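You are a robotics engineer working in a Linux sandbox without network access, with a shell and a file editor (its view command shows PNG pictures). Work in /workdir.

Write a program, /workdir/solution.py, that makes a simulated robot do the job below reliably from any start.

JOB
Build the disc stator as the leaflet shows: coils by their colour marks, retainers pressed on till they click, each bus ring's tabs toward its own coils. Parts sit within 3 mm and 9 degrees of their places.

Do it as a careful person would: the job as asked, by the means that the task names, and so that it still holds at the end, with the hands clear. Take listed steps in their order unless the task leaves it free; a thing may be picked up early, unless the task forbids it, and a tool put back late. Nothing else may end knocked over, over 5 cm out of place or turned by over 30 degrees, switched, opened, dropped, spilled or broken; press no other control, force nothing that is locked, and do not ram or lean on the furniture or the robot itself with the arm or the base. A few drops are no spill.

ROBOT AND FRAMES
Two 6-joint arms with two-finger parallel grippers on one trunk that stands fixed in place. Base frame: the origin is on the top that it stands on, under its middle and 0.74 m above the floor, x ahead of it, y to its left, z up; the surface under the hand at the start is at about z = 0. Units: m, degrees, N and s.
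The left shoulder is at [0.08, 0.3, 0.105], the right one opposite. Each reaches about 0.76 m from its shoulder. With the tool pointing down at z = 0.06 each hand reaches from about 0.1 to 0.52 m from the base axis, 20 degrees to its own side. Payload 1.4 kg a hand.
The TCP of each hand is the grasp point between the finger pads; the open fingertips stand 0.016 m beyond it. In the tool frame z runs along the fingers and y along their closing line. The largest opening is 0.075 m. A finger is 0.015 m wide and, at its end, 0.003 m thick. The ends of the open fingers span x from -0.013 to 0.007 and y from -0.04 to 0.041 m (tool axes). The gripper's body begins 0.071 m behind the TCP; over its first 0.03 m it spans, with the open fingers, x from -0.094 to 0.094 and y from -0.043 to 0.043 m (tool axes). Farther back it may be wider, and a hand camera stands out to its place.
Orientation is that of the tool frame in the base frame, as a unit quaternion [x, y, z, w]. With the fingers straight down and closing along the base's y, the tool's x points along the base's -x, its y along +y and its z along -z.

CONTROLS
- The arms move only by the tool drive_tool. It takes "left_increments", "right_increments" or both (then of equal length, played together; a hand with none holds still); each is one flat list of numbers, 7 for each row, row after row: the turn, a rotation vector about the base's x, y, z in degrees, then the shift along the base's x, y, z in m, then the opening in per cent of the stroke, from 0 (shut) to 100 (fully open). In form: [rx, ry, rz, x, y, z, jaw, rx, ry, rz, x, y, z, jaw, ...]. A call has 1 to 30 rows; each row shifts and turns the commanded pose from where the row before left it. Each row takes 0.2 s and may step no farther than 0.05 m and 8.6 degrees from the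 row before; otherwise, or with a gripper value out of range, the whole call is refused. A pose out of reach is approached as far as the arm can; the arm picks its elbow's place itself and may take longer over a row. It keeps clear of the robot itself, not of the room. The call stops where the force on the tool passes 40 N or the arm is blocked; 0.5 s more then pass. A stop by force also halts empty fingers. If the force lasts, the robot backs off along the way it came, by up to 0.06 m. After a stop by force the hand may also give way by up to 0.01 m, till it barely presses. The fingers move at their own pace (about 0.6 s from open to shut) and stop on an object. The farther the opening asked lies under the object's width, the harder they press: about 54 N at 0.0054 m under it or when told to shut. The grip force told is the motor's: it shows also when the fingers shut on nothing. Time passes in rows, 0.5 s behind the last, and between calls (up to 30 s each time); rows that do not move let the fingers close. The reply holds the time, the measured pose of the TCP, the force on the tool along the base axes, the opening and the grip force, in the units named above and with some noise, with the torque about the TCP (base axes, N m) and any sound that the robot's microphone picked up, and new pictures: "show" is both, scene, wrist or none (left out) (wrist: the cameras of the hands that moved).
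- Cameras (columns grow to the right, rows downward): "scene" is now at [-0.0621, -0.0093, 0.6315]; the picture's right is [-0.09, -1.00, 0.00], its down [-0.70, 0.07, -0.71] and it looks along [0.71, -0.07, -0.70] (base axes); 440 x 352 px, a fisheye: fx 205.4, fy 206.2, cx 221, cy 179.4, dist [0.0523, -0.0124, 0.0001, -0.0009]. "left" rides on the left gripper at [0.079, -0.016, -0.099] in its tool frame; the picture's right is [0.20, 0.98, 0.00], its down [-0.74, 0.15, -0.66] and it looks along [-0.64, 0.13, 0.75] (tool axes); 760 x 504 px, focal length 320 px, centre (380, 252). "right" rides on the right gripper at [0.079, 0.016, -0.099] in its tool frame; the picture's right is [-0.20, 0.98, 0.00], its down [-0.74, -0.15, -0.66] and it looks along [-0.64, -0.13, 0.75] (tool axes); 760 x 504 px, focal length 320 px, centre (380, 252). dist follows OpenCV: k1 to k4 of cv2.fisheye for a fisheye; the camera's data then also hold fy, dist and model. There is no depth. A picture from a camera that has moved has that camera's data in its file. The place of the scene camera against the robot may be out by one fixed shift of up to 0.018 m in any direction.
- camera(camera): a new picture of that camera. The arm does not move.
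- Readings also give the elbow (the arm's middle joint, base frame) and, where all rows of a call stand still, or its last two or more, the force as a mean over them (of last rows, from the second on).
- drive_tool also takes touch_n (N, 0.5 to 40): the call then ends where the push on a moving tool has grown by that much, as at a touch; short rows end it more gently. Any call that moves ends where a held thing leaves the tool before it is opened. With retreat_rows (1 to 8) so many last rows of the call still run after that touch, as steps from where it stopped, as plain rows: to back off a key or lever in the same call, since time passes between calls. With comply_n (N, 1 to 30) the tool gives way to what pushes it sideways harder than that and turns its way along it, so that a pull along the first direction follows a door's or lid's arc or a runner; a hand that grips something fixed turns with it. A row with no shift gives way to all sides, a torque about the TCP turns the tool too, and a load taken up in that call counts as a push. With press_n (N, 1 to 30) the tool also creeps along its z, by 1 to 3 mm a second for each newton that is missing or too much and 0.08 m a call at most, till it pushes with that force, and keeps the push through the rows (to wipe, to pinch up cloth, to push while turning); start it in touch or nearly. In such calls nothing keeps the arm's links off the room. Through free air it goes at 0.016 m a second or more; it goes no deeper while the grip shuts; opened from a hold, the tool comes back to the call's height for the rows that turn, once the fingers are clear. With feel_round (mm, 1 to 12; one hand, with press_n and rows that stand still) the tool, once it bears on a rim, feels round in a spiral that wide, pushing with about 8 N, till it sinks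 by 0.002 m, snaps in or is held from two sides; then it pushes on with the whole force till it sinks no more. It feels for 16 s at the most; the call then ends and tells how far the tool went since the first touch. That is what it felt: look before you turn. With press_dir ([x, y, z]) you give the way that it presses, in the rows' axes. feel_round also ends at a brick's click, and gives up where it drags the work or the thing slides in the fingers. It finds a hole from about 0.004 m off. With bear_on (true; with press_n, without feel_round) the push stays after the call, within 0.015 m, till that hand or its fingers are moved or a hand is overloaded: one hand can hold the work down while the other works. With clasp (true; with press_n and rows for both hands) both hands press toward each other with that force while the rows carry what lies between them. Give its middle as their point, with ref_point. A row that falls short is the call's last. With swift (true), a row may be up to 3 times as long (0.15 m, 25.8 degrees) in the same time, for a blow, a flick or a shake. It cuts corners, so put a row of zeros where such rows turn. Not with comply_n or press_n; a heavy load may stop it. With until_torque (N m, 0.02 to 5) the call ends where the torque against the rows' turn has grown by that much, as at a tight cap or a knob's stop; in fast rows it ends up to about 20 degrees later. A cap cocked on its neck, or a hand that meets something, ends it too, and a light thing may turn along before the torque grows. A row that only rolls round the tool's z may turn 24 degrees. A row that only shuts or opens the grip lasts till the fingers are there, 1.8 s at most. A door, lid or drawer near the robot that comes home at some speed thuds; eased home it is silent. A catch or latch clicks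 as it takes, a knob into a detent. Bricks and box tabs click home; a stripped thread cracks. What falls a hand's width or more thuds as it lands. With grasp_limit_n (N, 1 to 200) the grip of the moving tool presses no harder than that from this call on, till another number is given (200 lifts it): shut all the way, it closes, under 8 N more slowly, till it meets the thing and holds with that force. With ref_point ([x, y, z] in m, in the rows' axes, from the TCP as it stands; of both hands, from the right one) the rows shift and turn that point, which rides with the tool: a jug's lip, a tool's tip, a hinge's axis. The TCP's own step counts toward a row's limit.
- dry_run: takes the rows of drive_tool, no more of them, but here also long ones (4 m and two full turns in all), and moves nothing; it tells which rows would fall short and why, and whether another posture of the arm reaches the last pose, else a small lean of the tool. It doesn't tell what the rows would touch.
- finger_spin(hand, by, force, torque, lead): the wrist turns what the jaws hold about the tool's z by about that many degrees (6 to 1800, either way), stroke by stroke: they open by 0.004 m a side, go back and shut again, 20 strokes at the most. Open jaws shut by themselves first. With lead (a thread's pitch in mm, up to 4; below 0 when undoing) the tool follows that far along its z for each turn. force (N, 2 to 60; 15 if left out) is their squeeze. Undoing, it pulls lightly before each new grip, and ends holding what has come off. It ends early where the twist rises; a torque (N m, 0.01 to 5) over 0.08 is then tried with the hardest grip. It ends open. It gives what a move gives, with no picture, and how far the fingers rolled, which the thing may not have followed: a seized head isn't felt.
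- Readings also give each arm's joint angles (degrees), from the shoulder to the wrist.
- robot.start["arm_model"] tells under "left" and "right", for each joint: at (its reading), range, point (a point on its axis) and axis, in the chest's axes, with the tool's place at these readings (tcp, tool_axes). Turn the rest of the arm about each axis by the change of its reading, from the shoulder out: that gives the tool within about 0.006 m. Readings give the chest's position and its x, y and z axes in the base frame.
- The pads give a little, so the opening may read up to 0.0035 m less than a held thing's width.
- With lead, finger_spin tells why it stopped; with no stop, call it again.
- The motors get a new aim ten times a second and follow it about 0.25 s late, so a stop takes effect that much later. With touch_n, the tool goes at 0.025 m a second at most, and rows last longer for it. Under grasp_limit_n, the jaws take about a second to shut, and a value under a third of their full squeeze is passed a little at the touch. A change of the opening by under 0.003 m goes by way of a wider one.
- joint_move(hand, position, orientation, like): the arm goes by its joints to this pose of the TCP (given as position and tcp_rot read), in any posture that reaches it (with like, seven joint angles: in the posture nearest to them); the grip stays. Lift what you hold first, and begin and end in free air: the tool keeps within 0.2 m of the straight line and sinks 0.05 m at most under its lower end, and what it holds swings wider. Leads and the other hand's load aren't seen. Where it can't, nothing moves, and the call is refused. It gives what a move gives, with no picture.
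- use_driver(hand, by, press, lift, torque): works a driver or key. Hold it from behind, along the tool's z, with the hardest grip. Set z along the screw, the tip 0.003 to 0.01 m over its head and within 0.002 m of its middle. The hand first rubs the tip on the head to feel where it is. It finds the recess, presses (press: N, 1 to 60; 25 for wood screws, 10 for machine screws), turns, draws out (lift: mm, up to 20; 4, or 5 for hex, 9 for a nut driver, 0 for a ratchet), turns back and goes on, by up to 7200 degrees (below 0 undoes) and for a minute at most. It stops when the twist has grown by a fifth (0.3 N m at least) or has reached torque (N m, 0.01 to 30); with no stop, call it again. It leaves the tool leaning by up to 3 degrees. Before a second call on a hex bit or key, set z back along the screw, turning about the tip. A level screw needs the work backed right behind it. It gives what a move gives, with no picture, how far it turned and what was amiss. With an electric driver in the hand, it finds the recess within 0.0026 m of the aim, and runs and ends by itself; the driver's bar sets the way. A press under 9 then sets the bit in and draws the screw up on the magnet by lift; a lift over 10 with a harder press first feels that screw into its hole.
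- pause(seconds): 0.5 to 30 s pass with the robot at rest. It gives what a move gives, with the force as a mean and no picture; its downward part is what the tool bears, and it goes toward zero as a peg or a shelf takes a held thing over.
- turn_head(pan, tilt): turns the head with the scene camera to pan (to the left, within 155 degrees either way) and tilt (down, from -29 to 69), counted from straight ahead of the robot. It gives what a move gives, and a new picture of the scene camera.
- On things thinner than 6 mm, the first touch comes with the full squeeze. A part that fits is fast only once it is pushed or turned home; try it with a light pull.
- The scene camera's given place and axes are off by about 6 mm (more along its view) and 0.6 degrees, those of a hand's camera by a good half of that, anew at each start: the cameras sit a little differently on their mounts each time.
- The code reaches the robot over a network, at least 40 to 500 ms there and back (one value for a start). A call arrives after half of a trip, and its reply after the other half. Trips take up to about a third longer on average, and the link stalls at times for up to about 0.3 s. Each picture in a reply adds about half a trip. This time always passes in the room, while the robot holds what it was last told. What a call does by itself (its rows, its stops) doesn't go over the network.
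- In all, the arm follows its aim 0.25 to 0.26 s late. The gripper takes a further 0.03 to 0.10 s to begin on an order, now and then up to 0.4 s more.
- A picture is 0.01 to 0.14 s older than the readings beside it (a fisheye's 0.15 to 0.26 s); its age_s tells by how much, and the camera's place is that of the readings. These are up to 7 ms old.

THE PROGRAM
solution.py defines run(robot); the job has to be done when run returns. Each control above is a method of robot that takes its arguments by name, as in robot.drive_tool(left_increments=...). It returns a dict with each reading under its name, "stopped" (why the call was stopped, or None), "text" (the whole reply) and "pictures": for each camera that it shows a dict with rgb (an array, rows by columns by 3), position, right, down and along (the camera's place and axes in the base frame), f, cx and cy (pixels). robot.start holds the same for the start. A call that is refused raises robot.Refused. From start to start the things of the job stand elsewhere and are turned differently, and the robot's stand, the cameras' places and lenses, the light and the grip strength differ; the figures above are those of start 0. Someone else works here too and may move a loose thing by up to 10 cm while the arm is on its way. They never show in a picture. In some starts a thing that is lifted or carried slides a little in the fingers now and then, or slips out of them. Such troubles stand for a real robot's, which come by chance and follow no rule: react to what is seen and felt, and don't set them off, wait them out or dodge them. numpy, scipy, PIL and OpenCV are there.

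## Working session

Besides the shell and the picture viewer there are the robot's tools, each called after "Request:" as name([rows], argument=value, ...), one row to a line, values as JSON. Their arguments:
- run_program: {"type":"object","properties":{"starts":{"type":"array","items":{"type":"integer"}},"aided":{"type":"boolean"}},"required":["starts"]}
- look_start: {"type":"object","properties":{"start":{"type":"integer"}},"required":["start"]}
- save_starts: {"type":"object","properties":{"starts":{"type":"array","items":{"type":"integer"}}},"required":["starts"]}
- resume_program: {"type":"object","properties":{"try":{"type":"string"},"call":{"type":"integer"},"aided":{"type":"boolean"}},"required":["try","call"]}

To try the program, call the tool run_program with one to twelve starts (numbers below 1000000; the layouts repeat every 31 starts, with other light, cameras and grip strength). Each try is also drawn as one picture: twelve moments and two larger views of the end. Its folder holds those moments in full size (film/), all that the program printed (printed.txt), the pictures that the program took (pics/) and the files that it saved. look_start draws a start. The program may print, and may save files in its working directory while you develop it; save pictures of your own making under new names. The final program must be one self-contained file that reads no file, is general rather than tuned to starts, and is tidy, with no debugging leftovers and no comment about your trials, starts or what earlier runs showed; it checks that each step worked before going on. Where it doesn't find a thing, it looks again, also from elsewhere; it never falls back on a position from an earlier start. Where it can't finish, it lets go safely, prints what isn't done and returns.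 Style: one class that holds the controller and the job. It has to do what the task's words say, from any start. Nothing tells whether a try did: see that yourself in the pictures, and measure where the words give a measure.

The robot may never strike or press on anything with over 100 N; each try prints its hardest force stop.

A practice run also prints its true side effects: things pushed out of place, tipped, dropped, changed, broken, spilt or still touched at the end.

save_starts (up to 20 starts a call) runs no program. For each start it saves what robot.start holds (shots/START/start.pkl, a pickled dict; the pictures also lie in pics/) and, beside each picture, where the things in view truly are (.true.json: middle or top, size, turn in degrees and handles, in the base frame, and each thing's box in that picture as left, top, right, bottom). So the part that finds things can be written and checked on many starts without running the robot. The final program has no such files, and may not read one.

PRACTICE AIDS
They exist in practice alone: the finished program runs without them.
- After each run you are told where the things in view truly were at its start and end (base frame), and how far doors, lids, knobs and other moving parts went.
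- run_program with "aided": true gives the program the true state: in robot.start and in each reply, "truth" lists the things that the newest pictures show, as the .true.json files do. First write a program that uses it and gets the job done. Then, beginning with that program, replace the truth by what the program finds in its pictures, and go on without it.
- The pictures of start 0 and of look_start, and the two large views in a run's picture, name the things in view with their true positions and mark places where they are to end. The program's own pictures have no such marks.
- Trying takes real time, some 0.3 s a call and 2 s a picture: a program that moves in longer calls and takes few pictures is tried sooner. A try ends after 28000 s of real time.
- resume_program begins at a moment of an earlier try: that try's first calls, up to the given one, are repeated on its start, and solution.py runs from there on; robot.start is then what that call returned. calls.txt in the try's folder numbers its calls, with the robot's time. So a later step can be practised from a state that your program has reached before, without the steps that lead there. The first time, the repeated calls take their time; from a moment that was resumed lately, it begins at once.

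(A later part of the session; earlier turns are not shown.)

```bash
cd /workdir; cat src/exp_c.py; grep -E "EXP|CYCLE|heard|HEARD|pause|CHECK" runs/020_*/dbg.txt | cut -c1-220
```

```text
_init = StatorBuilder.__init__
def _init2(self, robot):
    _init(self, robot)
    self.seats = [s for s in self.seats if s.shape is RETAINER]
StatorBuilder.__init__ = _init2

def _insert(self, arm, seat, target):
    _S.seat = target; shape = arm.held.shape; k = 6 - len(self.seats)
    drop = shape.entry + shape.half + 3 * MM - target[2, 3]
    self.travel(arm, levelled(self.yoke) @ raised(target, drop + 9 * MM) @ inverse(arm.held.pose))
    def step(tag, d, still=2, **o):
        r = self.robot.drive_tool(**{f'{arm.name}_increments': [0, 0, 0, *(np.array(d) * MM).tolist(), 0] + [0] * 7 * still}, **o); self.read(r)
        _p(f'   EXP #{_S.n}', tag, 'p', np.array(r[f'{arm.name}_position']) * 1e3, 'F', r.get(f'{arm.name}_mean force'), 'T', r[f'{arm.name}_wrist_torque'], 'w', arm.width, r.get('heard'), r['stopped'])
        return r['text']
    for cyc in range(2):
        self.line_up(arm, target, drop)
        _p('CYCLE', k, cyc)
        if cyc == 0:
            self.move(arm, raised(tool_pose(arm), -drop + 2 * MM), pace=0.003)
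            n = 0
            for i in range(22):
                n += 1
                if 'snap' in step('down%d' % i, (0, 0, -1)): break
            for i in range(6 * (k % 2)):
                n += 2
                if 'pop' in step('more%d' % i, (0, 0, -2)): break
            for i in range(30):
                if 'pop' in step('up%d' % i, (0, 0, 2 if i < n // 2 - 2 else 1)): break
        else:
            self.press(arm, drop + 10 * MM, 6)
            self.misplacement(arm, target)
            r = self.robot.pause(seconds=1); _p('pause', r.get('heard'), r.get(f'{arm.name}_mean force'))
            for i in range(10):
                if 'snap' in step('down%d' % i, (0, 0, -1.5)): break
            for j in range(i + 1): step('back', (0, 0, 1.5), 0)
            way = [(1, 0, 0), (0, 1, 0)][k % 2]
            for i in range(8):
                if 'pop' in step('side%d' % i, np.multiply(way, 1.5)): break
            step('back', np.multiply(way, -1.5 * (i + 1)))
        if cyc == 0: self.move(arm, raised(tool_pose(arm), drop))
    self.release(arm, 6 * MM, drop + 9 * MM)
    view = self.snap(arm); self.track_yoke(arm, view); self.check(arm, view, seat, True)
StatorBuilder.insert = _insert
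runs/020_start10/dbg.txt:CYCLE 0 0
runs/020_start10/dbg.txt:   EXP #65 down0 p [277.9  51.2  55.1] F [-0.13, 0.17, 1.76] T [-0.04, 0.02, -0.03] w 0.0267 None None
runs/020_start10/dbg.txt:   EXP #66 down1 p [277.9  51.3  55.2] F [-0.43, -0.77, 1.39] T [-0.04, 0.0, 0.0] w 0.0267 None None
runs/020_start10/dbg.txt:#67 {} F [0.9, 1.5, 4.3] z 0.0542 w 0.0267 heard: snap
runs/020_start10/dbg.txt:   EXP #67 down2 p [277.5  51.3  54.2] F [0.97, 1.07, 4.41] T [-0.12, -0.09, 0.02] w 0.0267 snap None
runs/020_start10/dbg.txt:   EXP #68 up0 p [277.4  51.5  54.4] F [-1.01, -0.9, 0.98] T [-0.07, -0.08, -0.04] w 0.0267 None None
runs/020_start10/dbg.txt:   EXP #69 up1 p [277.7  51.3  54.6] F [-0.76, -0.32, -0.83] T [0.12, -0.08, 0.01] w 0.0267 None None
runs/020_start10/dbg.txt:   EXP #70 up2 p [278.1  51.1  54.7] F [-1.36, -0.98, -3.0] T [0.14, -0.1, -0.03] w 0.0267 None None
runs/020_start10/dbg.txt:   EXP #71 up3 p [278.1  51.1  54.7] F [-1.8, -1.2, -2.96] T [0.11, -0.09, -0.03] w 0.0267 None None
runs/020_start10/dbg.txt:   EXP #72 up4 p [278.1  51.2  54.9] F [-2.62, -2.24, -4.66] T [0.15, -0.12, 0.01] w 0.0267 None None
runs/020_start10/dbg.txt:   EXP #73 up5 p [278.3  51.1  55.2] F [-2.49, -1.61, -6.66] T [0.11, -0.1, -0.02] w 0.0267 None None
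runs/020_start10/dbg.txt:#74 {} F [0.4, -0.4, -0.7] z 0.0573 w 0.0267 heard: pop
runs/020_start10/dbg.txt:   EXP #74 up6 p [278.5  51.2  57.3] F [-0.19, 0.4, -0.61] T [-0.02, -0.04, -0.02] w 0.0267 pop None
runs/020_start10/dbg.txt:CYCLE 0 1
runs/020_start10/dbg.txt:#81 {'touch_n': 6} F [-1.1, 0.7, -0.6] z 0.0541 w 0.0267 heard: snap | stopped in row 8 (right hand): TOUCH
runs/020_start10/dbg.txt:pause None [0.34, 1.23, 2.11]
runs/020_start10/dbg.txt:   EXP #84 down0 p [277.3  51.2  54.1] F [1.99, 1.54, 6.73] T [-0.25, 0.09, 0.02] w 0.0267 None None
runs/020_start10/dbg.txt:   EXP #85 down1 p [277.4  51.2  53.8] F [0.9, 0.41, 6.55] T [-0.15, -0.01, 0.03] w 0.0267 None None
runs/020_start10/dbg.txt:   EXP #86 down2 p [277.3  51.2  53.6] F [0.12, -0.14, 8.32] T [-0.18, -0.05, 0.04] w 0.0267 None None
runs/020_start10/dbg.txt:   EXP #87 down3 p [277.4  51.1  53.4] F [0.67, -0.54, 9.11] T [-0.11, -0.15, 0.04] w 0.0267 None None
runs/020_start10/dbg.txt:   EXP #88 down4 p [277.1  51.2  53. ] F [0.46, -1.14, 13.54] T [-0.11, -0.24, 0.03] w 0.0267 None None
runs/020_start10/dbg.txt:   EXP #89 down5 p [276.6  51.4  52.7] F [1.03, -1.71, 15.24] T [-0.04, -0.15, 0.01] w 0.0267 None None
runs/020_start10/dbg.txt:   EXP #90 down6 p [276.7  51.4  52.5] F [0.98, -1.56, 16.86] T [-0.05, -0.17, 0.0] w 0.0267 None None
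runs/020_start10/dbg.txt:   EXP #91 down7 p [276.4  51.4  52. ] F [2.26, -1.86, 19.99] T [-0.39, 0.07, 0.04] w 0.0267 None None
runs/020_start10/dbg.txt:   EXP #92 down8 p [276.6  51.3  51.6] F [0.41, -3.91, 18.33] T [-0.19, -0.07, 0.03] w 0.0267 None None
runs/020_start10/dbg.txt:   EXP #93 down9 p [276.4  51.2  51.1] F [1.79, -2.69, 22.57] T [-0.34, 0.05, 0.03] w 0.0267 None None
runs/020_start10/dbg.txt:   EXP #94 back p [276.3  51.4  51.5] F None T [-0.23, 0.03, 0.04] w 0.0267 None None
runs/020_start10/dbg.txt:   EXP #95 back p [276.3  51.5  51.7] F None T [-0.16, 0.09, 0.01] w 0.0267 None None
runs/020_start10/dbg.txt:   EXP #96 back p [276.5  51.5  51.9] F None T [-0.06, 0.04, -0.01] w 0.0267 None None
runs/020_start10/dbg.txt:   EXP #97 back p [276.8  51.4  52.4] F None T [-0.17, 0.13, -0.01] w 0.0267 None None
runs/020_start10/dbg.txt:   EXP #98 back p [276.7  51.6  52.5] F None T [-0.02, 0.16, -0.01] w 0.0267 None None
runs/020_start10/dbg.txt:   EXP #99 back p [276.8  51.7  52.9] F None T [0.08, 0.15, -0.01] w 0.0267 None None
runs/020_start10/dbg.txt:   EXP #100 back p [276.8  51.8  53.3] F None T [0.05, 0.16, -0.03] w 0.0267 None None
runs/020_start10/dbg.txt:   EXP #101 back p [276.8  51.8  53.5] F None T [-0.01, 0.23, 0.01] w 0.0267 None None
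runs/020_start10/dbg.txt:   EXP #102 back p [276.9  51.8  53.8] F None T [-0.12, 0.26, -0.01] w 0.0266 None None
runs/020_start10/dbg.txt:   EXP #103 back p [276.8  51.8  54. ] F None T [-0.02, 0.23, 0.04] w 0.0267 None None
runs/020_start10/dbg.txt:   EXP #104 side0 p [277.2  51.6  54.1] F [-1.46, -1.76, -2.14] T [-0.03, 0.18, 0.01] w 0.0267 None None
runs/020_start10/dbg.txt:   EXP #105 side1 p [278.7  50.9  54.3] F [-1.41, -1.26, -1.43] T [0.03, 0.15, 0.0] w 0.0267 None None
runs/020_start10/dbg.txt:   EXP #106 side2 p [279.3  50.7  54.3] F [-2.64, -1.47, -2.38] T [0.08, 0.05, -0.08] w 0.0267 None None
runs/020_start10/dbg.txt:   EXP #107 side3 p [279.6  50.7  54.3] F [-4.21, -2.27, -2.87] T [0.3, -0.16, -0.06] w 0.0267 None None
runs/020_start10/dbg.txt:   EXP #108 side4 p [279.9  50.5  54.2] F [-4.77, -1.2, -3.07] T [0.11, -0.2, -0.01] w 0.0267 None None
runs/020_start10/dbg.txt:   EXP #109 side5 p [280.2  50.4  54.2] F [-5.13, -1.03, -2.1] T [0.2, -0.29, 0.0] w 0.0266 None None
runs/020_start10/dbg.txt:   EXP #110 side6 p [280.4  50.4  54.2] F [-6.12, -1.61, -3.32] T [0.21, -0.34, -0.06] w 0.0266 None None
runs/020_start10/dbg.txt:   EXP #111 side7 p [280.7  50.1  54.4] F [-6.85, -1.48, -3.41] T [0.24, -0.38, -0.06] w 0.0266 None None
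runs/020_start10/dbg.txt:   EXP #112 back p [277.   51.6  54.1] F [3.61, 1.64, 2.94] T [-0.22, 0.37, 0.05] w 0.0266 None None
runs/020_start10/dbg.txt:#115 CHECK True 0.97 103 [ 0.1  -0.25  0.33  0.26 -0.15  0.29]
runs/020_start10/dbg.txt:CYCLE 1 0
runs/020_start10/dbg.txt:   EXP #129 down0 p [321.5  25.9  53.9] F [0.21, 0.06, 1.97] T [-0.03, -0.02, -0.01] w 0.0265 None None
runs/020_start10/dbg.txt:   EXP #130 down1 p [321.5  25.9  53.9] F [0.03, -0.01, 2.41] T [-0.03, -0.04, 0.0] w 0.0265 None None
runs/020_start10/dbg.txt:#131 {} F [-0.2, -0.3, 4.2] z 0.0529 w 0.0265 heard: snap
runs/020_start10/dbg.txt:   EXP #131 down2 p [321.7  25.6  52.9] F [0.6, -0.35, 3.93] T [-0.16, 0.09, 0.01] w 0.0265 snap None
runs/020_start10/dbg.txt:   EXP #132 more0 p [321.1  25.8  52.4] F [1.96, 0.42, 8.95] T [-0.2, 0.06, 0.04] w 0.0265 None None
runs/020_start10/dbg.txt:   EXP #133 more1 p [321.5  25.4  51.9] F [0.37, -1.01, 9.14] T [-0.19, 0.06, -0.03] w 0.0265 None None
runs/020_start10/dbg.txt:   EXP #134 more2 p [321.1  25.8  51.8] F [1.32, -1.3, 14.48] T [-0.19, -0.06, 0.0] w 0.0265 None None
runs/020_start10/dbg.txt:   EXP #135 more3 p [321.1  25.8  51.5] F [0.86, -1.49, 15.91] T [-0.14, -0.09, -0.03] w 0.0265 None None
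runs/020_start10/dbg.txt:   EXP #136 more4 p [321.   25.7  51. ] F [1.09, -2.38, 19.02] T [-0.23, -0.01, -0.06] w 0.0265 None None
runs/020_start10/dbg.txt:   EXP #137 more5 p [320.9  25.7  50.5] F [1.79, -3.28, 21.94] T [-0.27, 0.04, -0.03] w 0.0265 None None
runs/020_start10/dbg.txt:   EXP #138 up0 p [320.9  25.8  50.7] F [0.44, -4.47, 18.01] T [-0.1, 0.01, -0.04] w 0.0265 None None
runs/020_start10/dbg.txt:   EXP #139 up1 p [320.8  25.9  51.2] F [0.95, -4.31, 15.45] T [-0.13, 0.09, -0.02] w 0.0265 None None
runs/020_start10/dbg.txt:   EXP #140 up2 p [321.1  25.9  51.5] F [-0.38, -4.11, 11.89] T [0.01, 0.02, 0.0] w 0.0265 None None
runs/020_start10/dbg.txt:   EXP #141 up3 p [321.   25.8  52. ] F [1.77, -1.56, 10.53] T [-0.02, -0.01, -0.01] w 0.0265 None None
runs/020_start10/dbg.txt:   EXP #142 up4 p [321.   26.1  52.3] F [-1.32, -4.03, 4.46] T [0.22, -0.16, -0.02] w 0.0265 None None
runs/020_start10/dbg.txt:   EXP #143 up5 p [321.   26.1  52.5] F [-1.97, -3.39, 2.32] T [0.2, -0.2, -0.02] w 0.0265 None None
runs/020_start10/dbg.txt:   EXP #144 up6 p [321.3  26.3  53. ] F [-2.44, -3.33, 0.05] T [0.22, -0.18, 0.02] w 0.0265 None None
runs/020_start10/dbg.txt:   EXP #145 up7 p [321.3  26.3  53. ] F [-2.23, -2.71, 0.15] T [0.2, -0.15, -0.02] w 0.0265 None None
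runs/020_start10/dbg.txt:   EXP #146 up8 p [321.4  26.3  53.3] F [-2.76, -2.75, -1.76] T [0.17, -0.17, -0.05] w 0.0265 None None
runs/020_start10/dbg.txt:   EXP #147 up9 p [321.5  26.2  53.5] F [-2.5, -2.59, -3.45] T [0.21, -0.18, -0.04] w 0.0265 None None
runs/020_start10/dbg.txt:   EXP #148 up10 p [321.6  25.7  53.8] F [-2.68, -2.31, -5.59] T [0.21, -0.16, -0.01] w 0.0265 None None
runs/020_start10/dbg.txt:#149 {} F [-1.8, -0.6, -0.7] z 0.0555 w 0.0265 heard: pop
runs/020_start10/dbg.txt:   EXP #149 up11 p [322.2  26.1  55.5] F [-0.82, -0.96, -1.0] T [0.06, -0.03, 0.03] w 0.0265 pop None
runs/020_start10/dbg.txt:CYCLE 1 1
runs/020_start10/dbg.txt:#158 {'touch_n': 6} F [-0.8, -0.2, -1.4] z 0.053 w 0.0265 heard: snap | stopped in row 7 (right hand): TOUCH
runs/020_start10/dbg.txt:pause None [-1.2, -1.06, -1.13]
runs/020_start10/dbg.txt:   EXP #161 down0 p [322.1  25.1  52.9] F [1.47, 0.92, 2.99] T [-0.13, 0.06, -0.02] w 0.0265 None None
runs/020_start10/dbg.txt:   EXP #162 down1 p [321.7  25.4  52.7] F [0.32, 0.08, 3.85] T [-0.12, 0.04, -0.04] w 0.0265 None None
runs/020_start10/dbg.txt:   EXP #163 down2 p [321.2  25.7  52.4] F [1.8, 0.46, 9.05] T [-0.2, 0.11, 0.0] w 0.0265 None None
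runs/020_start10/dbg.txt:   EXP #164 down3 p [321.5  25.4  52.1] F [1.41, 0.02, 10.73] T [-0.15, 0.02, 0.02] w 0.0265 None None
runs/020_start10/dbg.txt:   EXP #165 down4 p [321.2  25.6  51.8] F [1.24, -0.31, 11.55] T [-0.24, 0.03, 0.05] w 0.0265 None None
runs/020_start10/dbg.txt:   EXP #166 down5 p [321.2  25.5  51.5] F [1.38, -0.71, 13.57] T [-0.23, 0.06, -0.02] w 0.0265 None None
runs/020_start10/dbg.txt:   EXP #167 down6 p [321.4  25.4  51.2] F [1.51, -1.44, 15.69] T [-0.2, 0.03, 0.0] w 0.0265 None None
runs/020_start10/dbg.txt:   EXP #168 down7 p [321.3  25.4  50.8] F [1.21, -2.83, 18.46] T [-0.16, -0.04, 0.04] w 0.0265 None None
runs/020_start10/dbg.txt:   EXP #169 down8 p [320.9  25.3  50.5] F [1.78, -2.81, 20.25] T [-0.24, 0.1, -0.04] w 0.0265 None None
runs/020_start10/dbg.txt:   EXP #170 down9 p [320.8  25.3  50.2] F [1.37, -3.64, 21.68] T [-0.18, 0.05, 0.01] w 0.0265 None None
runs/020_start10/dbg.txt:   EXP #171 back p [320.9  25.4  50.5] F None T [-0.11, 0.04, 0.02] w 0.0265 None None
runs/020_start10/dbg.txt:   EXP #172 back p [321.   25.4  50.7] F None T [-0.11, 0.03, 0.01] w 0.0265 None None
runs/020_start10/dbg.txt:   EXP #173 back p [320.8  25.5  51. ] F None T [-0.2, 0.17, 0.04] w 0.0265 None None
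runs/020_start10/dbg.txt:   EXP #174 back p [321.   25.5  51.2] F None T [-0.14, 0.14, 0.0] w 0.0265 None None
runs/020_start10/dbg.txt:   EXP #175 back p [321.2  25.5  51.6] F None T [0.0, 0.08, -0.01] w 0.0265 None None
runs/020_start10/dbg.txt:   EXP #176 back p [321.4  25.7  51.9] F None T [0.03, 0.04, -0.02] w 0.0265 None None
runs/020_start10/dbg.txt:   EXP #177 back p [321.5  25.7  52.1] F None T [0.14, -0.05, -0.03] w 0.0265 None None
runs/020_start10/dbg.txt:   EXP #178 back p [321.5  25.7  52.4] F None T [0.17, -0.1, -0.03] w 0.0265 None None
runs/020_start10/dbg.txt:   EXP #179 back p [321.5  25.9  52.6] F None T [0.21, -0.15, -0.01] w 0.0265 None None
runs/020_start10/dbg.txt:   EXP #180 back p [321.4  25.9  53.1] F None T [0.03, 0.02, 0.02] w 0.0265 None None
runs/020_start10/dbg.txt:   EXP #181 side0 p [321.5  26.1  53.1] F [-1.88, -2.16, -3.22] T [0.17, -0.08, -0.05] w 0.0265 None None
runs/020_start10/dbg.txt:   EXP #182 side1 p [321.4  26.2  53.2] F [-2.16, -2.38, -2.81] T [0.17, -0.15, -0.07] w 0.0265 None None
runs/020_start10/dbg.txt:   EXP #183 side2 p [321.2  26.5  53. ] F [-2.41, -4.4, -0.74] T [0.2, -0.12, 0.04] w 0.0265 None None
runs/020_start10/dbg.txt:   EXP #184 side3 p [321.   26.7  52.9] F [-1.65, -4.32, 0.18] T [0.15, -0.17, 0.01] w 0.0265 None None
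runs/020_start10/dbg.txt:   EXP #185 side4 p [320.7  27.   52.9] F [-1.11, -5.18, 0.84] T [0.26, -0.15, 0.02] w 0.0265 None None
runs/020_start10/dbg.txt:   EXP #186 side5 p [320.7  27.2  52.9] F [-1.91, -5.65, 0.35] T [0.25, -0.2, -0.04] w 0.0265 None None
runs/020_start10/dbg.txt:   EXP #187 side6 p [320.5  27.4  52.9] F [-2.01, -6.49, 1.06] T [0.29, -0.2, -0.01] w 0.0265 None None
runs/020_start10/dbg.txt:   EXP #188 side7 p [320.2  27.6  52.8] F [-1.57, -6.49, -0.1] T [0.31, -0.25, -0.02] w 0.0265 None None
runs/020_start10/dbg.txt:   EXP #189 back p [322.1  25.2  52.9] F [2.53, 2.42, 2.86] T [-0.37, 0.3, 0.05] w 0.0265 None None
runs/020_start10/dbg.txt:#192 CHECK True 0.96 102 [-0.23 -0.06  0.32 -0.08 -0.55 -0.13]
runs/020_start10/dbg.txt:CYCLE 2 0
runs/020_start10/dbg.txt:   EXP #209 down0 p [319.6 129.6  53.7] F [-0.9, 0.0, 0.34] T [0.0, 0.01, -0.02] w 0.0271 None None
runs/020_start10/dbg.txt:   EXP #210 down1 p [319.6 129.5  52.7] F [-0.18, 0.14, 1.5] T [-0.01, 0.02, 0.04] w 0.0271 None None
runs/020_start10/dbg.txt:#211 {} F [0.1, -1.7, 2.7] z 0.0519 w 0.0271 heard: snap
runs/020_start10/dbg.txt:   EXP #211 down2 p [319.9 129.4  51.9] F [-0.12, -0.6, 1.0] T [0.08, -0.11, -0.03] w 0.0271 snap None
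runs/020_start10/dbg.txt:   EXP #212 up0 p [319.8 129.4  52.1] F [-0.91, -0.85, -0.26] T [0.25, -0.09, -0.05] w 0.0271 None None
runs/020_start10/dbg.txt:   EXP #213 up1 p [319.8 129.5  52.3] F [-1.2, -0.16, -3.54] T [0.19, -0.07, -0.03] w 0.0271 None None
< truncated lines 155-514 >
....4] F None T [0.05, 0.32, 0.09] w 0.0266 None None
runs/020_start13/dbg.txt:   EXP #292 back p [317.  220.9  52. ] F None T [-0.02, 0.24, 0.05] w 0.0266 None None
runs/020_start13/dbg.txt:   EXP #293 back p [317.4 220.6  53.2] F None T [0.06, 0.32, 0.06] w 0.0266 None None
runs/020_start13/dbg.txt:   EXP #294 back p [317.9 220.4  54.1] F None T [-0.03, 0.18, 0.0] w 0.0266 None None
runs/020_start13/dbg.txt:   EXP #295 back p [318.2 220.3  55.6] F None T [-0.01, 0.19, 0.03] w 0.0266 None None
runs/020_start13/dbg.txt:   EXP #296 back p [318.4 220.2  55.8] F None T [0.01, 0.1, 0.01] w 0.0266 None None
runs/020_start13/dbg.txt:   EXP #297 back p [318.5 220.2  56.1] F None T [0.04, 0.05, -0.01] w 0.0266 None None
runs/020_start13/dbg.txt:   EXP #298 back p [318.4 220.1  56.1] F None T [0.0, 0.01, 0.01] w 0.0266 None None
runs/020_start13/dbg.txt:   EXP #299 back p [318.5 220.1  56.6] F None T [0.15, 0.06, -0.04] w 0.0266 None None
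runs/020_start13/dbg.txt:   EXP #300 back p [318.8 220.2  57.1] F None T [0.17, -0.02, 0.07] w 0.0266 None None
runs/020_start13/dbg.txt:   EXP #301 side0 p [318.9 220.5  57.1] F [-0.78, -2.82, 2.69] T [0.2, 0.16, 0.08] w 0.0266 None None
runs/020_start13/dbg.txt:   EXP #302 side1 p [319.  221.   57.3] F [0.33, -3.36, 2.86] T [0.13, 0.21, 0.04] w 0.0266 None None
runs/020_start13/dbg.txt:   EXP #303 side2 p [319.1 221.7  57.2] F [-0.11, -4.35, 2.99] T [0.21, 0.15, 0.01] w 0.0266 None None
runs/020_start13/dbg.txt:   EXP #304 side3 p [319.  221.9  57.5] F [1.11, -4.55, 0.15] T [0.21, 0.2, 0.04] w 0.0266 None None
runs/020_start13/dbg.txt:   EXP #305 side4 p [319.  222.1  57.4] F [0.48, -4.84, 3.23] T [0.18, 0.26, 0.0] w 0.0266 None None
runs/020_start13/dbg.txt:   EXP #306 side5 p [319.1 222.3  57.1] F [-0.53, -5.47, 4.1] T [0.23, 0.24, 0.01] w 0.0266 None None
runs/020_start13/dbg.txt:   EXP #307 side6 p [319.2 222.5  57.2] F [0.07, -5.89, 4.61] T [0.23, 0.23, -0.01] w 0.0266 None None
runs/020_start13/dbg.txt:   EXP #308 side7 p [319.5 223.2  57.5] F [0.67, -6.66, 4.78] T [0.28, 0.31, 0.05] w 0.0266 None None
runs/020_start13/dbg.txt:   EXP #309 back p [318.6 219.3  57. ] F [-1.88, 1.48, -1.13] T [-0.18, -0.17, 0.02] w 0.0266 None None
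runs/020_start13/dbg.txt:#312 CHECK True 0.94 99 [ 0.04 -0.03 -0.12 -0.3  -0.26  0.05]
runs/020_start13/dbg.txt:CYCLE 4 0
runs/020_start13/dbg.txt:   EXP #328 down0 p [364.6 249.5  61.2] F [-0.28, -0.43, 0.75] T [0.0, 0.02, 0.03] w 0.0266 None None
runs/020_start13/dbg.txt:   EXP #329 down1 p [364.7 248.9  60. ] F [-1.74, 0.43, 0.68] T [0.02, 0.06, 0.02] w 0.0266 None None
runs/020_start13/dbg.txt:   EXP #330 down2 p [364.8 249.2  59.7] F [-0.95, -0.31, 2.43] T [-0.04, 0.04, 0.03] w 0.0266 None None
runs/020_start13/dbg.txt:   EXP #331 down3 p [364.9 249.6  59.4] F [-0.55, -0.9, 3.11] T [-0.01, 0.06, 0.0] w 0.0266 None None
runs/020_start13/dbg.txt:#332 {} F [0.0, -1.5, 7.6] z 0.0585 w 0.0266 heard: snap | stops so far: 1, the hardest at 41 N
runs/020_start13/dbg.txt:   EXP #332 down4 p [364.6 249.2  58.5] F [-0.21, -1.1, 7.27] T [-0.04, 0.28, 0.0] w 0.0266 snap None
runs/020_start13/dbg.txt:   EXP #333 up0 p [364.8 249.5  58.5] F [-1.16, -1.09, 5.16] T [0.03, 0.24, 0.01] w 0.0266 None None
runs/020_start13/dbg.txt:   EXP #334 up1 p [364.8 249.4  58.9] F [-0.14, -1.6, 2.92] T [0.09, 0.2, 0.03] w 0.0266 None None
runs/020_start13/dbg.txt:   EXP #335 up2 p [364.8 249.4  59.1] F [-0.44, -0.96, -0.87] T [0.05, 0.11, 0.01] w 0.0266 None None
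runs/020_start13/dbg.txt:   EXP #336 up3 p [364.7 249.1  59.5] F [1.19, -0.81, -2.23] T [0.04, 0.08, 0.03] w 0.0266 None None
runs/020_start13/dbg.txt:   EXP #337 up4 p [364.5 248.8  59.7] F [0.45, 0.29, -5.93] T [0.03, -0.01, 0.0] w 0.0266 None None
runs/020_start13/dbg.txt:#338 {} F [0.0, 0.4, -1.6] z 0.0608 w 0.0266 heard: pop | stops so far: 1, the hardest at 41 N
runs/020_start13/dbg.txt:   EXP #338 up5 p [365.3 248.8  60.8] F [-0.64, 0.17, -2.74] T [-0.01, -0.05, 0.02] w 0.0266 pop None
runs/020_start13/dbg.txt:CYCLE 4 1
runs/020_start13/dbg.txt:#347 {'touch_n': 6} F [-1.6, 1.5, -0.7] z 0.0586 w 0.0266 heard: snap | stops so far: 1, the hardest at 41 N | stopped in row 7 (left hand): TOUCH
runs/020_start13/dbg.txt:pause None [-0.11, 0.05, 1.58]
runs/020_start13/dbg.txt:   EXP #350 down0 p [364.3 247.5  58.4] F [0.41, -0.28, 5.21] T [-0.08, 0.05, -0.05] w 0.0266 None None
runs/020_start13/dbg.txt:   EXP #351 down1 p [364.3 247.6  57.9] F [-1.31, 0.23, 5.84] T [-0.2, -0.09, -0.08] w 0.0266 None None
runs/020_start13/dbg.txt:   EXP #352 down2 p [364.2 248.1  57.7] F [-1.55, -0.86, 10.87] T [-0.19, -0.04, -0.05] w 0.0266 None None
runs/020_start13/dbg.txt:   EXP #353 down3 p [364.2 248.6  57.4] F [-1.86, -1.47, 13.6] T [-0.18, 0.05, 0.0] w 0.0266 None None
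runs/020_start13/dbg.txt:   EXP #354 down4 p [364.  248.6  57.3] F [-2.12, -2.46, 16.81] T [-0.14, 0.22, -0.02] w 0.0266 None None
runs/020_start13/dbg.txt:   EXP #355 down5 p [363.9 248.4  56.9] F [-3.0, -2.61, 18.8] T [-0.14, 0.12, -0.01] w 0.0266 None None
runs/020_start13/dbg.txt:   EXP #356 down6 p [363.7 248.9  56.3] F [-4.33, -3.7, 22.39] T [-0.02, 0.27, -0.01] w 0.0266 None None
runs/020_start13/dbg.txt:   EXP #357 down7 p [363.7 249.2  54.8] F [-3.97, -4.45, 23.67] T [0.0, 0.33, 0.01] w 0.0265 None None
runs/020_start13/dbg.txt:   EXP #358 down8 p [362.3 249.6  53. ] F [-4.23, -4.77, 25.37] T [0.0, 0.32, 0.02] w 0.0267 None None
runs/020_start13/dbg.txt:   EXP #359 down9 p [361.3 250.   51.6] F [-3.95, -5.17, 26.34] T [0.01, 0.42, -0.01] w 0.0267 None None
runs/020_start13/dbg.txt:   EXP #360 back p [362.2 249.4  52.9] F None T [0.02, 0.39, 0.0] w 0.0267 None None
runs/020_start13/dbg.txt:   EXP #361 back p [363.1 249.3  54.5] F None T [0.01, 0.39, 0.02] w 0.0267 None None
runs/020_start13/dbg.txt:   EXP #362 back p [363.6 249.1  55.5] F None T [-0.05, 0.08, 0.07] w 0.0267 None None
runs/020_start13/dbg.txt:   EXP #363 back p [363.8 248.8  56.4] F None T [-0.15, 0.06, 0.0] w 0.0267 None None
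runs/020_start13/dbg.txt:   EXP #364 back p [364.  249.1  56.7] F None T [-0.07, 0.03, 0.01] w 0.0267 None None
runs/020_start13/dbg.txt:   EXP #365 back p [364.1 248.8  56.9] F None T [-0.15, -0.04, -0.01] w 0.0267 None None
runs/020_start13/dbg.txt:   EXP #366 back p [364.4 249.1  57.2] F None T [0.01, 0.08, -0.02] w 0.0267 None None
runs/020_start13/dbg.txt:   EXP #367 back p [364.4 249.1  57.7] F None T [0.11, 0.07, 0.03] w 0.0267 None None
runs/020_start13/dbg.txt:   EXP #368 back p [364.5 248.8  58. ] F None T [0.06, 0.03, 0.0] w 0.0267 None None
runs/020_start13/dbg.txt:   EXP #369 back p [364.6 248.8  58.3] F None T [0.01, -0.04, 0.01] w 0.0267 None None
runs/020_start13/dbg.txt:   EXP #370 side0 p [364.8 248.8  58.2] F [-2.36, -0.09, -2.33] T [0.04, -0.2, 0.0] w 0.0267 None None
runs/020_start13/dbg.txt:   EXP #371 side1 p [365.1 249.2  58.1] F [-4.05, -0.4, -1.61] T [-0.07, -0.37, 0.01] w 0.0267 None None
runs/020_start13/dbg.txt:   EXP #372 side2 p [365.2 248.9  57.9] F [-4.55, 0.55, -1.92] T [-0.16, -0.52, 0.01] w 0.0267 None None
runs/020_start13/dbg.txt:   EXP #373 side3 p [365.4 249.1  57.7] F [-5.47, 0.31, -0.43] T [-0.11, -0.45, 0.02] w 0.0267 None None
runs/020_start13/dbg.txt:   EXP #374 side4 p [365.6 249.3  57.7] F [-5.49, 0.36, -1.78] T [-0.13, -0.43, 0.04] w 0.0267 None None
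runs/020_start13/dbg.txt:   EXP #375 side5 p [365.8 249.1  57.5] F [-5.65, 0.92, -1.4] T [-0.24, -0.5, -0.02] w 0.0267 None None
runs/020_start13/dbg.txt:   EXP #376 side6 p [365.9 249.2  57.4] F [-5.67, 0.89, -1.71] T [-0.22, -0.49, 0.03] w 0.0267 None None
runs/020_start13/dbg.txt:   EXP #377 side7 p [366.2 249.3  57.3] F [-6.84, 0.73, -2.14] T [-0.22, -0.58, -0.03] w 0.0267 None None
runs/020_start13/dbg.txt:   EXP #378 back p [364.6 247.7  59. ] F [2.62, -0.68, -1.52] T [-0.02, 0.21, -0.03] w 0.0267 None None
runs/020_start13/dbg.txt:#381 CHECK True 0.99 104 [-0.    0.12  0.19 -0.23  0.02  0.02]
runs/020_start13/dbg.txt:CYCLE 5 0
runs/020_start13/dbg.txt:   EXP #399 down0 p [365.3 306.   56.2] F [-0.04, 0.16, 0.69] T [0.0, 0.01, -0.02] w 0.0266 None None
runs/020_start13/dbg.txt:   EXP #400 down1 p [365.1 306.3  54.8] F [0.64, -0.32, 2.42] T [-0.03, 0.03, -0.01] w 0.0266 None None
runs/020_start13/dbg.txt:   EXP #401 down2 p [365.2 306.5  54.5] F [-1.24, -0.07, 1.96] T [-0.03, -0.01, -0.03] w 0.0266 None None
runs/020_start13/dbg.txt:#402 {} F [0.4, -1.1, 3.3] z 0.0537 w 0.0266 heard: snap | stops so far: 1, the hardest at 41 N
runs/020_start13/dbg.txt:   EXP #402 down3 p [365.4 305.9  53.7] F [0.51, 0.0, 4.18] T [-0.07, -0.06, -0.01] w 0.0266 snap None
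runs/020_start13/dbg.txt:   EXP #403 more0 p [364.9 306.3  53.1] F [1.13, -1.49, 11.32] T [-0.11, -0.06, -0.04] w 0.0266 None None
runs/020_start13/dbg.txt:   EXP #404 more1 p [364.7 306.2  52.7] F [1.63, -1.32, 14.49] T [-0.2, 0.07, 0.04] w 0.0266 None None
runs/020_start13/dbg.txt:   EXP #405 more2 p [364.8 306.3  52. ] F [1.85, -1.78, 19.17] T [-0.25, 0.13, 0.01] w 0.0266 None None
runs/020_start13/dbg.txt:   EXP #406 more3 p [364.7 306.5  51.5] F [0.72, -2.72, 22.0] T [-0.18, 0.16, -0.01] w 0.0266 None None
runs/020_start13/dbg.txt:   EXP #407 more4 p [362.8 306.8  50. ] F [-0.11, -3.95, 24.51] T [-0.17, 0.11, 0.02] w 0.0266 None None
runs/020_start13/dbg.txt:   EXP #408 more5 p [362.6 306.7  48.6] F [0.71, -3.07, 27.03] T [-0.23, 0.33, -0.03] w 0.0266 None None
runs/020_start13/dbg.txt:   EXP #409 up0 p [363.5 306.5  50.5] F [0.07, -3.62, 23.85] T [-0.2, 0.15, -0.05] w 0.0266 None None
runs/020_start13/dbg.txt:   EXP #410 up1 p [364.6 306.4  51.5] F [0.1, -3.45, 21.01] T [-0.12, 0.06, 0.06] w 0.0266 None None
runs/020_start13/dbg.txt:   EXP #411 up2 p [364.7 306.5  51.8] F [-0.95, -3.64, 17.11] T [-0.01, 0.04, -0.02] w 0.0266 None None
runs/020_start13/dbg.txt:   EXP #412 up3 p [364.9 306.8  52.2] F [-2.04, -2.55, 11.5] T [-0.06, -0.04, -0.01] w 0.0266 None None
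runs/020_start13/dbg.txt:   EXP #413 up4 p [365.  306.8  52.5] F [-2.57, -2.36, 8.14] T [0.04, -0.22, 0.05] w 0.0266 None None
runs/020_start13/dbg.txt:   EXP #414 up5 p [364.7 306.6  53.2] F [-1.77, -1.45, 3.69] T [0.09, -0.23, -0.01] w 0.0268 None None
runs/020_start13/dbg.txt:   EXP #415 up6 p [364.9 306.7  53.5] F [-3.57, -0.75, -0.44] T [0.15, -0.31, 0.04] w 0.0268 None None
runs/020_start13/dbg.txt:   EXP #416 up7 p [365.  306.   53.6] F [-1.73, -0.05, -0.83] T [0.1, -0.26, 0.04] w 0.0268 None None
runs/020_start13/dbg.txt:   EXP #417 up8 p [365.1 306.4  53.8] F [-3.05, 0.38, -4.27] T [0.08, -0.27, -0.04] w 0.0268 None None
runs/020_start13/dbg.txt:   EXP #418 up9 p [364.7 306.5  54. ] F [-1.27, 0.23, -4.85] T [0.09, -0.2, 0.0] w 0.0268 None None
runs/020_start13/dbg.txt:   EXP #419 up10 p [364.8 306.6  53.9] F [-3.17, 0.24, -7.18] T [0.1, -0.19, -0.01] w 0.0268 None None
runs/020_start13/dbg.txt:#420 {} F [0.8, 0.2, -0.7] z 0.0562 w 0.0268 heard: pop | stops so far: 1, the hardest at 41 N
runs/020_start13/dbg.txt:   EXP #420 up11 p [365.3 306.6  56.2] F [0.04, -0.13, -1.25] T [0.02, 0.01, 0.01] w 0.0268 pop None
runs/020_start13/dbg.txt:CYCLE 5 1
runs/020_start13/dbg.txt:#427 {'touch_n': 6} F [-0.2, 0.9, 1.1] z 0.0531 w 0.0268 heard: snap | stops so far: 1, the hardest at 41 N | stopped in row 7 (left hand): TOUCH
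runs/020_start13/dbg.txt:pause None [-1.5, 0.1, 0.99]
runs/020_start13/dbg.txt:   EXP #430 down0 p [364.8 306.   52.9] F [0.25, -0.93, 5.66] T [0.02, -0.24, 0.05] w 0.0268 None None
runs/020_start13/dbg.txt:   EXP #431 down1 p [364.7 306.1  52.7] F [0.3, -1.42, 8.7] T [-0.02, -0.19, 0.03] w 0.0268 None None
runs/020_start13/dbg.txt:   EXP #432 down2 p [364.8 306.2  52.2] F [-1.45, -1.36, 9.28] T [-0.02, -0.19, -0.02] w 0.0268 None None
runs/020_start13/dbg.txt:   EXP #433 down3 p [364.7 306.2  51.9] F [-0.21, -2.4, 12.48] T [-0.04, -0.13, 0.06] w 0.0268 None None
runs/020_start13/dbg.txt:   EXP #434 down4 p [364.6 306.2  51.6] F [0.24, -1.54, 14.95] T [-0.14, 0.04, 0.02] w 0.0268 None None
runs/020_start13/dbg.txt:   EXP #435 down5 p [364.5 306.4  51.3] F [1.18, -2.88, 18.83] T [-0.19, 0.17, 0.03] w 0.0268 None None
runs/020_start13/dbg.txt:   EXP #436 down6 p [363.7 306.   50.2] F [1.36, -2.97, 22.76] T [-0.23, 0.31, 0.0] w 0.0268 None None
runs/020_start13/dbg.txt:   EXP #437 down7 p [362.7 306.3  49.1] F [1.03, -2.97, 24.1] T [-0.24, 0.33, -0.06] w 0.0268 None None
runs/020_start13/dbg.txt:   EXP #438 down8 p [362.5 306.4  48.7] F [1.77, -3.83, 26.77] T [-0.19, 0.23, 0.0] w 0.0268 None None
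runs/020_start13/dbg.txt:   EXP #439 down9 p [362.1 306.6  47.7] F [1.34, -4.64, 28.47] T [-0.12, 0.27, 0.03] w 0.0268 None None
runs/020_start13/dbg.txt:   EXP #440 back p [362.2 306.6  48.5] F None T [-0.17, 0.22, -0.03] w 0.0268 None None
runs/020_start13/dbg.txt:   EXP #441 back p [363.6 306.5  49.9] F None T [-0.19, 0.2, -0.01] w 0.0268 None None
runs/020_start13/dbg.txt:   EXP #442 back p [364.2 306.2  50.4] F None T [-0.21, 0.09, 0.02] w 0.0268 None None
runs/020_start13/dbg.txt:   EXP #443 back p [364.4 306.2  50.7] F None T [-0.11, 0.01, 0.02] w 0.0268 None None
runs/020_start13/dbg.txt:   EXP #444 back p [364.4 306.7  51.1] F None T [-0.04, 0.03, 0.01] w 0.0268 None None
runs/020_start13/dbg.txt:   EXP #445 back p [364.6 306.8  51.6] F None T [0.03, -0.02, 0.0] w 0.0268 None None
runs/020_start13/dbg.txt:   EXP #446 back p [364.7 306.6  51.7] F None T [0.06, -0.1, -0.03] w 0.0268 None None
runs/020_start13/dbg.txt:   EXP #447 back p [364.8 306.2  51.9] F None T [0.09, -0.14, -0.01] w 0.0268 None None
runs/020_start13/dbg.txt:   EXP #448 back p [364.6 306.5  52.5] F None T [0.18, -0.27, -0.05] w 0.0268 None None
runs/020_start13/dbg.txt:   EXP #449 back p [364.6 306.6  52.6] F None T [0.19, -0.22, 0.03] w 0.0268 None None
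runs/020_start13/dbg.txt:   EXP #450 side0 p [364.6 306.9  52.7] F [-1.81, -1.91, 0.76] T [0.19, -0.1, 0.08] w 0.0268 None None
runs/020_start13/dbg.txt:   EXP #451 side1 p [365.  307.3  52.9] F [-2.53, -2.41, -0.47] T [0.22, -0.09, 0.03] w 0.0268 None None
runs/020_start13/dbg.txt:   EXP #452 side2 p [365.  307.7  52.9] F [-1.23, -3.62, 2.11] T [0.2, -0.07, 0.01] w 0.0268 None None
runs/020_start13/dbg.txt:   EXP #453 side3 p [365.  307.9  52.8] F [-0.73, -3.66, 3.12] T [0.2, -0.11, 0.01] w 0.0268 None None
runs/020_start13/dbg.txt:   EXP #454 side4 p [364.9 308.6  53. ] F [-0.13, -4.86, 4.02] T [0.21, -0.14, 0.04] w 0.0268 None None
runs/020_start13/dbg.txt:   EXP #455 side5 p [365.  308.7  53. ] F [-0.22, -4.62, 3.94] T [0.25, -0.29, 0.06] w 0.0268 None None
runs/020_start13/dbg.txt:   EXP #456 side6 p [365.  309.2  53.1] F [0.38, -6.04, 4.25] T [0.25, -0.26, 0.02] w 0.0268 None None
runs/020_start13/dbg.txt:   EXP #457 side7 p [365.  309.5  53.1] F [0.9, -6.5, 4.71] T [0.25, -0.17, 0.06] w 0.0268 None None
runs/020_start13/dbg.txt:   EXP #458 back p [364.6 305.   52.9] F [-0.87, 2.14, -1.25] T [-0.22, 0.03, -0.01] w 0.0268 None None
runs/020_start13/dbg.txt:#461 CHECK True 0.99 104 [ 0.04  0.03 -0.05 -0.25  0.23  0.06]
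```

```bash
cd /workdir; for r in runs/020_*; do echo $r; grep -E "CYCLE|heard|HEARD|CHECK" $r/dbg.txt | cut -c1-150; tail -5 $r/printed.txt; done; sed -n 320,450p src/d_job.py
```

```text
runs/020_start10
CYCLE 0 0
#67 {} F [0.9, 1.5, 4.3] z 0.0542 w 0.0267 heard: snap
#74 {} F [0.4, -0.4, -0.7] z 0.0573 w 0.0267 heard: pop
CYCLE 0 1
#81 {'touch_n': 6} F [-1.1, 0.7, -0.6] z 0.0541 w 0.0267 heard: snap | stopped in row 8 (right hand): TOUCH
#115 CHECK True 0.97 103 [ 0.1  -0.25  0.33  0.26 -0.15  0.29]
CYCLE 1 0
#131 {} F [-0.2, -0.3, 4.2] z 0.0529 w 0.0265 heard: snap
#149 {} F [-1.8, -0.6, -0.7] z 0.0555 w 0.0265 heard: pop
CYCLE 1 1
#158 {'touch_n': 6} F [-0.8, -0.2, -1.4] z 0.053 w 0.0265 heard: snap | stopped in row 7 (right hand): TOUCH
#192 CHECK True 0.96 102 [-0.23 -0.06  0.32 -0.08 -0.55 -0.13]
CYCLE 2 0
#211 {} F [0.1, -1.7, 2.7] z 0.0519 w 0.0271 heard: snap
#216 {} F [0.3, 0.1, -1.9] z 0.0549 w 0.0271 heard: pop
CYCLE 2 1
#223 {'touch_n': 6} F [-1.5, -0.9, -0.5] z 0.0521 w 0.0271 heard: snap | stopped in row 7 (left hand): TOUCH
#257 CHECK True 0.93 98 [-0.07  0.4   0.57 -0.07  0.04  0.09]
CYCLE 3 0
#276 {} F [0.4, -0.5, 5.0] z 0.056 w 0.0266 heard: snap
#293 {} F [-0.4, 0.5, -0.8] z 0.0581 w 0.0266 heard: pop
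CYCLE 3 1
#306 {} F [-0.1, 0.3, 3.8] z 0.0559 w 0.0266 heard: snap
#309 {} F [0.0, 0.2, -0.4] z 0.0588 w 0.0266 heard: pop
#322 CHECK True 0.90 95 [ 0.45  0.14  0.8   0.32 -0.15  0.1 ]
CYCLE 4 0
#346 {} F [-0.2, 0.7, 1.8] z 0.0543 w 0.0269 heard: snap
#352 {} F [-1.6, 0.9, 0.1] z 0.0574 w 0.0266 heard: pop
CYCLE 4 1
#363 {'touch_n': 6} F [-2.2, 1.7, -2.8] z 0.0547 w 0.0266 heard: snap | stopped in row 7 (left hand): TOUCH
#397 CHECK True 0.94 98 [ 0.01 -0.08  0.05  0.22 -0.54  0.17]
CYCLE 5 0
#422 {} F [1.9, 2.0, 2.7] z 0.0572 w 0.027 heard: snap
#442 {} F [0.0, -0.3, -1.0] z 0.0595 w 0.027 heard: pop
CYCLE 5 1
#447 {'touch_n': 6} F [-2.5, -1.8, -2.1] z 0.0572 w 0.027 heard: snap | stopped in row 7 (right hand): TOUCH
#481 CHECK True 0.99 101 [ 0.27  0.56  1.7  -0.27  0.01 -0.28]
#482 The stator is built.
#482 cpu 29 real 961
runs/020_start13
CYCLE 0 0
#59 {} F [1.7, 0.0, 5.7] z 0.054 w 0.0266 heard: snap
#64 {} F [-0.9, 0.7, -1.4] z 0.0568 w 0.0266 heard: pop
CYCLE 0 1
#71 {'touch_n': 6} F [2.6, 0.6, 3.7] z 0.0542 w 0.0266 heard: snap | stopped in row 7 (left hand): TOUCH
#105 CHECK True 0.96 101 [ 0.06  0.13  0.04  0.2  -0.11  0.22]
CYCLE 1 0
#122 {} F [0.2, 0.5, -0.6] z 0.0576 w 0.0267 heard: snap
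#136 {} F [0.6, 0.4, -0.1] z 0.0585 w 0.0267 heard: pop
CYCLE 1 1
#143 {'touch_n': 6} F [-0.5, -0.8, -2.1] z 0.0573 w 0.0267 heard: snap | stopped in row 7 (left hand): TOUCH
#170 {} F [0.2, -2.0, 0.8] z 0.0577 w 0.0267 heard: pop
#174 CHECK True 0.95 99 [-0.17  0.22  1.28 -0.48 -0.08  0.12]
CYCLE 2 0
#191 {} F [0.7, -0.6, 1.7] z 0.0593 w 0.0267 heard: snap
#195 {} F [0.0, 1.2, -1.0] z 0.0613 w 0.0267 heard: pop
CYCLE 2 1
#202 {'touch_n': 6} F [-1.0, 0.8, -2.2] z 0.0592 w 0.0267 heard: snap | stopped in row 7 (left hand): TOUCH
#219 {} F [0.9, 0.3, -0.6] z 0.0602 w 0.0267 heard: pop | stops so far: 1, the hardest at 41 N
#236 CHECK True 0.61 64 [ 1.39 -2.8   2.41  0.06 -0.74  0.12]
CYCLE 3 0
#254 {} F [-1.5, -2.3, 4.8] z 0.0572 w 0.0265 heard: snap | stops so far: 1, the hardest at 41 N
#271 {} F [-0.4, -0.4, -0.4] z 0.0593 w 0.0266 heard: pop | stops so far: 1, the hardest at 41 N
CYCLE 3 1
#278 {'touch_n': 6} F [-1.4, 1.5, -0.5] z 0.0571 w 0.0266 heard: snap | stops so far: 1, the hardest at 41 N | stopped in row 7 (left hand): TOUCH
#312 CHECK True 0.94 99 [ 0.04 -0.03 -0.12 -0.3  -0.26  0.05]
CYCLE 4 0
#332 {} F [0.0, -1.5, 7.6] z 0.0585 w 0.0266 heard: snap | stops so far: 1, the hardest at 41 N
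#338 {} F [0.0, 0.4, -1.6] z 0.0608 w 0.0266 heard: pop | stops so far: 1, the hardest at 41 N
CYCLE 4 1
#347 {'touch_n': 6} F [-1.6, 1.5, -0.7] z 0.0586 w 0.0266 heard: snap | stops so far: 1, the hardest at 41 N | stopped in row 7 (left hand): TOUCH
#381 CHECK True 0.99 104 [-0.    0.12  0.19 -0.23  0.02  0.02]
CYCLE 5 0
#402 {} F [0.4, -1.1, 3.3] z 0.0537 w 0.0266 heard: snap | stops so far: 1, the hardest at 41 N
#420 {} F [0.8, 0.2, -0.7] z 0.0562 w 0.0268 heard: pop | stops so far: 1, the hardest at 41 N
CYCLE 5 1
#427 {'touch_n': 6} F [-0.2, 0.9, 1.1] z 0.0531 w 0.0268 heard: snap | stops so far: 1, the hardest at 41 N | stopped in row 7 (left hand): TOUCH
#461 CHECK True 0.99 104 [ 0.04  0.03 -0.05 -0.25  0.23  0.06]
#383 Planning afresh for a retainer: it is no longer as it lay.
#462 The stator is built.
#462 cpu 20 real 827
                return pose
        return None

    def look_at(self, target, turn=0, sought=None):
        """Looks at a place with the nearer hand, from the given side if it can."""
        for arm, more in product(sorted(self.arms, key=lambda arm: apart(arm.base, target)), (0, 40, -40, 80, -80, 120, -120)):
            pose = self.viewpoint(arm, target, turn + more)
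            if pose is not None:
                arm.opening = STROKE
                with suppress(RuntimeError):
                    self.travel(arm, pose)
                self.notice(arm, self.snap(arm), sought)
                return

    def notice(self, arm, view, sought=None):
        """Updates all that a hand's view shows. A sought shape is also looked for on top of other things."""
        found = fit(view, LEAFLET, self.leaflet, self.in_hand(arm), (15, 15, 0.5, 0.2, 0.2, 3), (20, 10, 4, 2))
        if found.count >= 12 and found.share > 0.7:
            self.leaflet = levelled(found.pose)
        tracked = apart(self.yoke, view.pose) < 0.25 and image_of(view, self.yoke[None, :3, 3])[1] and self.track_yoke(arm, view)
        if tracked and sought is not RETAINER:
            for seat in self.free(sought):
                self.check(arm, view, seat)
        for part in list(self.loose):
            if apart(part.pose, view.pose) < 0.35:
                self.review(arm, view, part)
        for shapes in (*zip(COILS, RINGS), [RETAINER]):
            anywhere = any(shape is sought for shape in shapes)
            self.discover(arm, view, shapes, anywhere, 0 if anywhere and tracked else YOKE_RADIUS + 0.012)

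    def review(self, arm, view, part):
        """Measures a known part anew, or forgets it, if the view shows enough of its place."""
        shape, pose, others = part.shape, self.grounded(part.shape, part.pose), self.in_hand(arm) + self.known(part)
        if len(visible(view, shape, pose, others)) < 0.4 * len(facing(view, shape, pose)):
            return
        self.forget(part)
        if shape is not LUMP:
            found = max((fit(view, shape, start, others, (5, 5, 4, 2, 2, 5)) for start in (pose, part.pose)),
                        key=lambda entry: entry.share)
            if found.share < 0.8:
                pixel = image_of(view, pose[None, :3, 3])[0][0]
                again = identify(view, [shape], pixel, others, not self.on_table(shape, pose))
                found = again if again.shape and again.share > found.share + 0.05 else found
            if found.share > SURE:
                self.record(shape, right_way_up(view, shape, found.pose, others), view)

    def discover(self, arm, view, shapes, anywhere, keep_off):
        """Identifies the patches of one shade that aren't known things, as far as they keep off the yoke."""
        tried = []
        for _ in range(12):
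            others = self.in_hand(arm) + self.known()
            places = ((pixel, flat(*ground(view, pixel, 0.012))) for pixel in blobs(view, shapes[0].shade, others, anywhere))
            pixel, place = next(((pixel, place) for pixel, place in places
                                 if apart(place, view.pose) < 0.35 and apart(place, self.yoke) >= keep_off
                                 and all(np.linalg.norm(pixel - other) > 8 for other in tried)), (None, None))
            if pixel is None:
                return
            tried.append(pixel)
            found = identify(view, shapes, pixel, others, anywhere)
            if found.shape and apart(found.pose, self.yoke) >= keep_off - 0.005:
                self.record(found.shape, right_way_up(view, found.shape, found.pose, others), view)
            elif apart(place, self.yoke) > 0.125 and all(apart(place, part.pose) > 0.045 for part in self.loose):
                self.loose.append(Record(shape=LUMP, pose=standing(LUMP, place), view=view))

    def record(self, shape, pose, view=None):
        """Notes a loose part, in place of what was thought to lie there."""
        self.loose = [part for part in self.loose
                      if apart(part.pose, pose) > (0.05 if part.shape is LUMP else 0.022 * (part.shape.shade == shape.shade))]
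        self.loose.append(Record(shape=shape, pose=pose, view=view))

    def forget(self, part):
        self.loose = [other for other in self.loose if other is not part]

    def survey(self):
        """Has a hand look at every patch in the scene camera's picture that is not a known part."""
        for arm in self.arms:
            self.park(arm)
        scene, fixed = self.scene_view(), [(self.stator, self.yoke), (LEAFLET, self.leaflet)]
        hints = [(flat(*ground(scene, pixel, 0.012)), shade) for shade in range(4) for pixel in blobs(scene, shade, fixed)]
        for place, shade in sorted(hints, key=lambda hint: -hint[0][1, 3]):
            if (min(apart(place, arm.base) for arm in self.arms) < 0.7 and apart(place, self.yoke) > YOKE_RADIUS + 0.008
                    and all(part.shape.shade != shade or apart(part.pose, place) > 0.03 for part in self.loose)):
                self.look_at(place)

    def find(self, shape):
        """Looks again, and from elsewhere, till a part is known for each free seat of that shape."""
        def lacking():
            return len(self.spare(shape)) < len(self.free(shape))

        if lacking() and self.lost is not None:
            self.look_at(self.lost, 0, shape)
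        if lacking():
            self.survey()
        places = [part.pose for part in self.spare(LUMP)] + [self.yoke] + [self.lost] * (self.lost is not None)
        sweep = [(arm.base @ flat(yaw=heading * arm.side) @ flat(radius), 0)
                 for radius, heading in product((0.3, 0.45, 0.17), (40, 0, 75, -40, -80)) for arm in self.arms]
        for place, turn in [(place, turn) for turn in (0, 80, -80) for place in places] + sweep:
            if lacking():
                self.look_at(place, turn, shape)
        self.lost = None
        if lacking() and not self.spare(shape):
            raise LookupError(f'no {shape.name} is found')

    # ------------------------------------------------------------ planning

    def seat_strain(self, arm, shape, target, tool, lenient=False):
        """The strain of lowering a part, with the tool so on it, to a pose in the yoke's frame."""
        if tool[2, 2] > -np.cos(np.radians(27)):
            return np.inf
        lift, width = shape.entry + shape.half + 12 * MM - target[2, 3], shape.grips[0].width
        return stroke_strain(arm, levelled(self.yoke) @ target @ tool, lift, (width, width + 6 * MM),
                             self.obstacles(self.yoke), 2.8 * MM, lenient)

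    def choose_seat(self, arm, shape, tool, width, lenient=False):
        """The free seat, and the part's pose on it, that an arm reaches best with its tool so on the part."""
        best = Record(cost=np.inf)
        for seat, turn in product(self.free(shape), range(0, 360, shape.repeat)):
            if width == shape.grips[0].width and best.cost > 0.5:
                cost = self.seat_strain(arm, shape, seat.pose @ flat(yaw=turn), tool, lenient)
                best = Record(cost=cost, seat=seat, pose=seat.pose @ flat(yaw=turn)) if cost < best.cost else best
        return best

    def seat_cost(self, arm, shape, tool, width):
        """The cost of the best seat, which is the same for all holds that the part's symmetry makes alike."""
        tool = flat(yaw=-((bearing(tool[:2, 1]) + 1) // shape.repeat * shape.repeat)) @ tool
        key = arm.name, shape.name, *tool.round(3).ravel()
        if key not in self.seat_costs:
            self.seat_costs[key] = self.choose_seat(arm, shape, tool, width).cost + 3 * apart(arm.base, self.yoke)
        return self.seat_costs[key]

    def best_hold(self, arm, shape, pose, bound, part=None):
```

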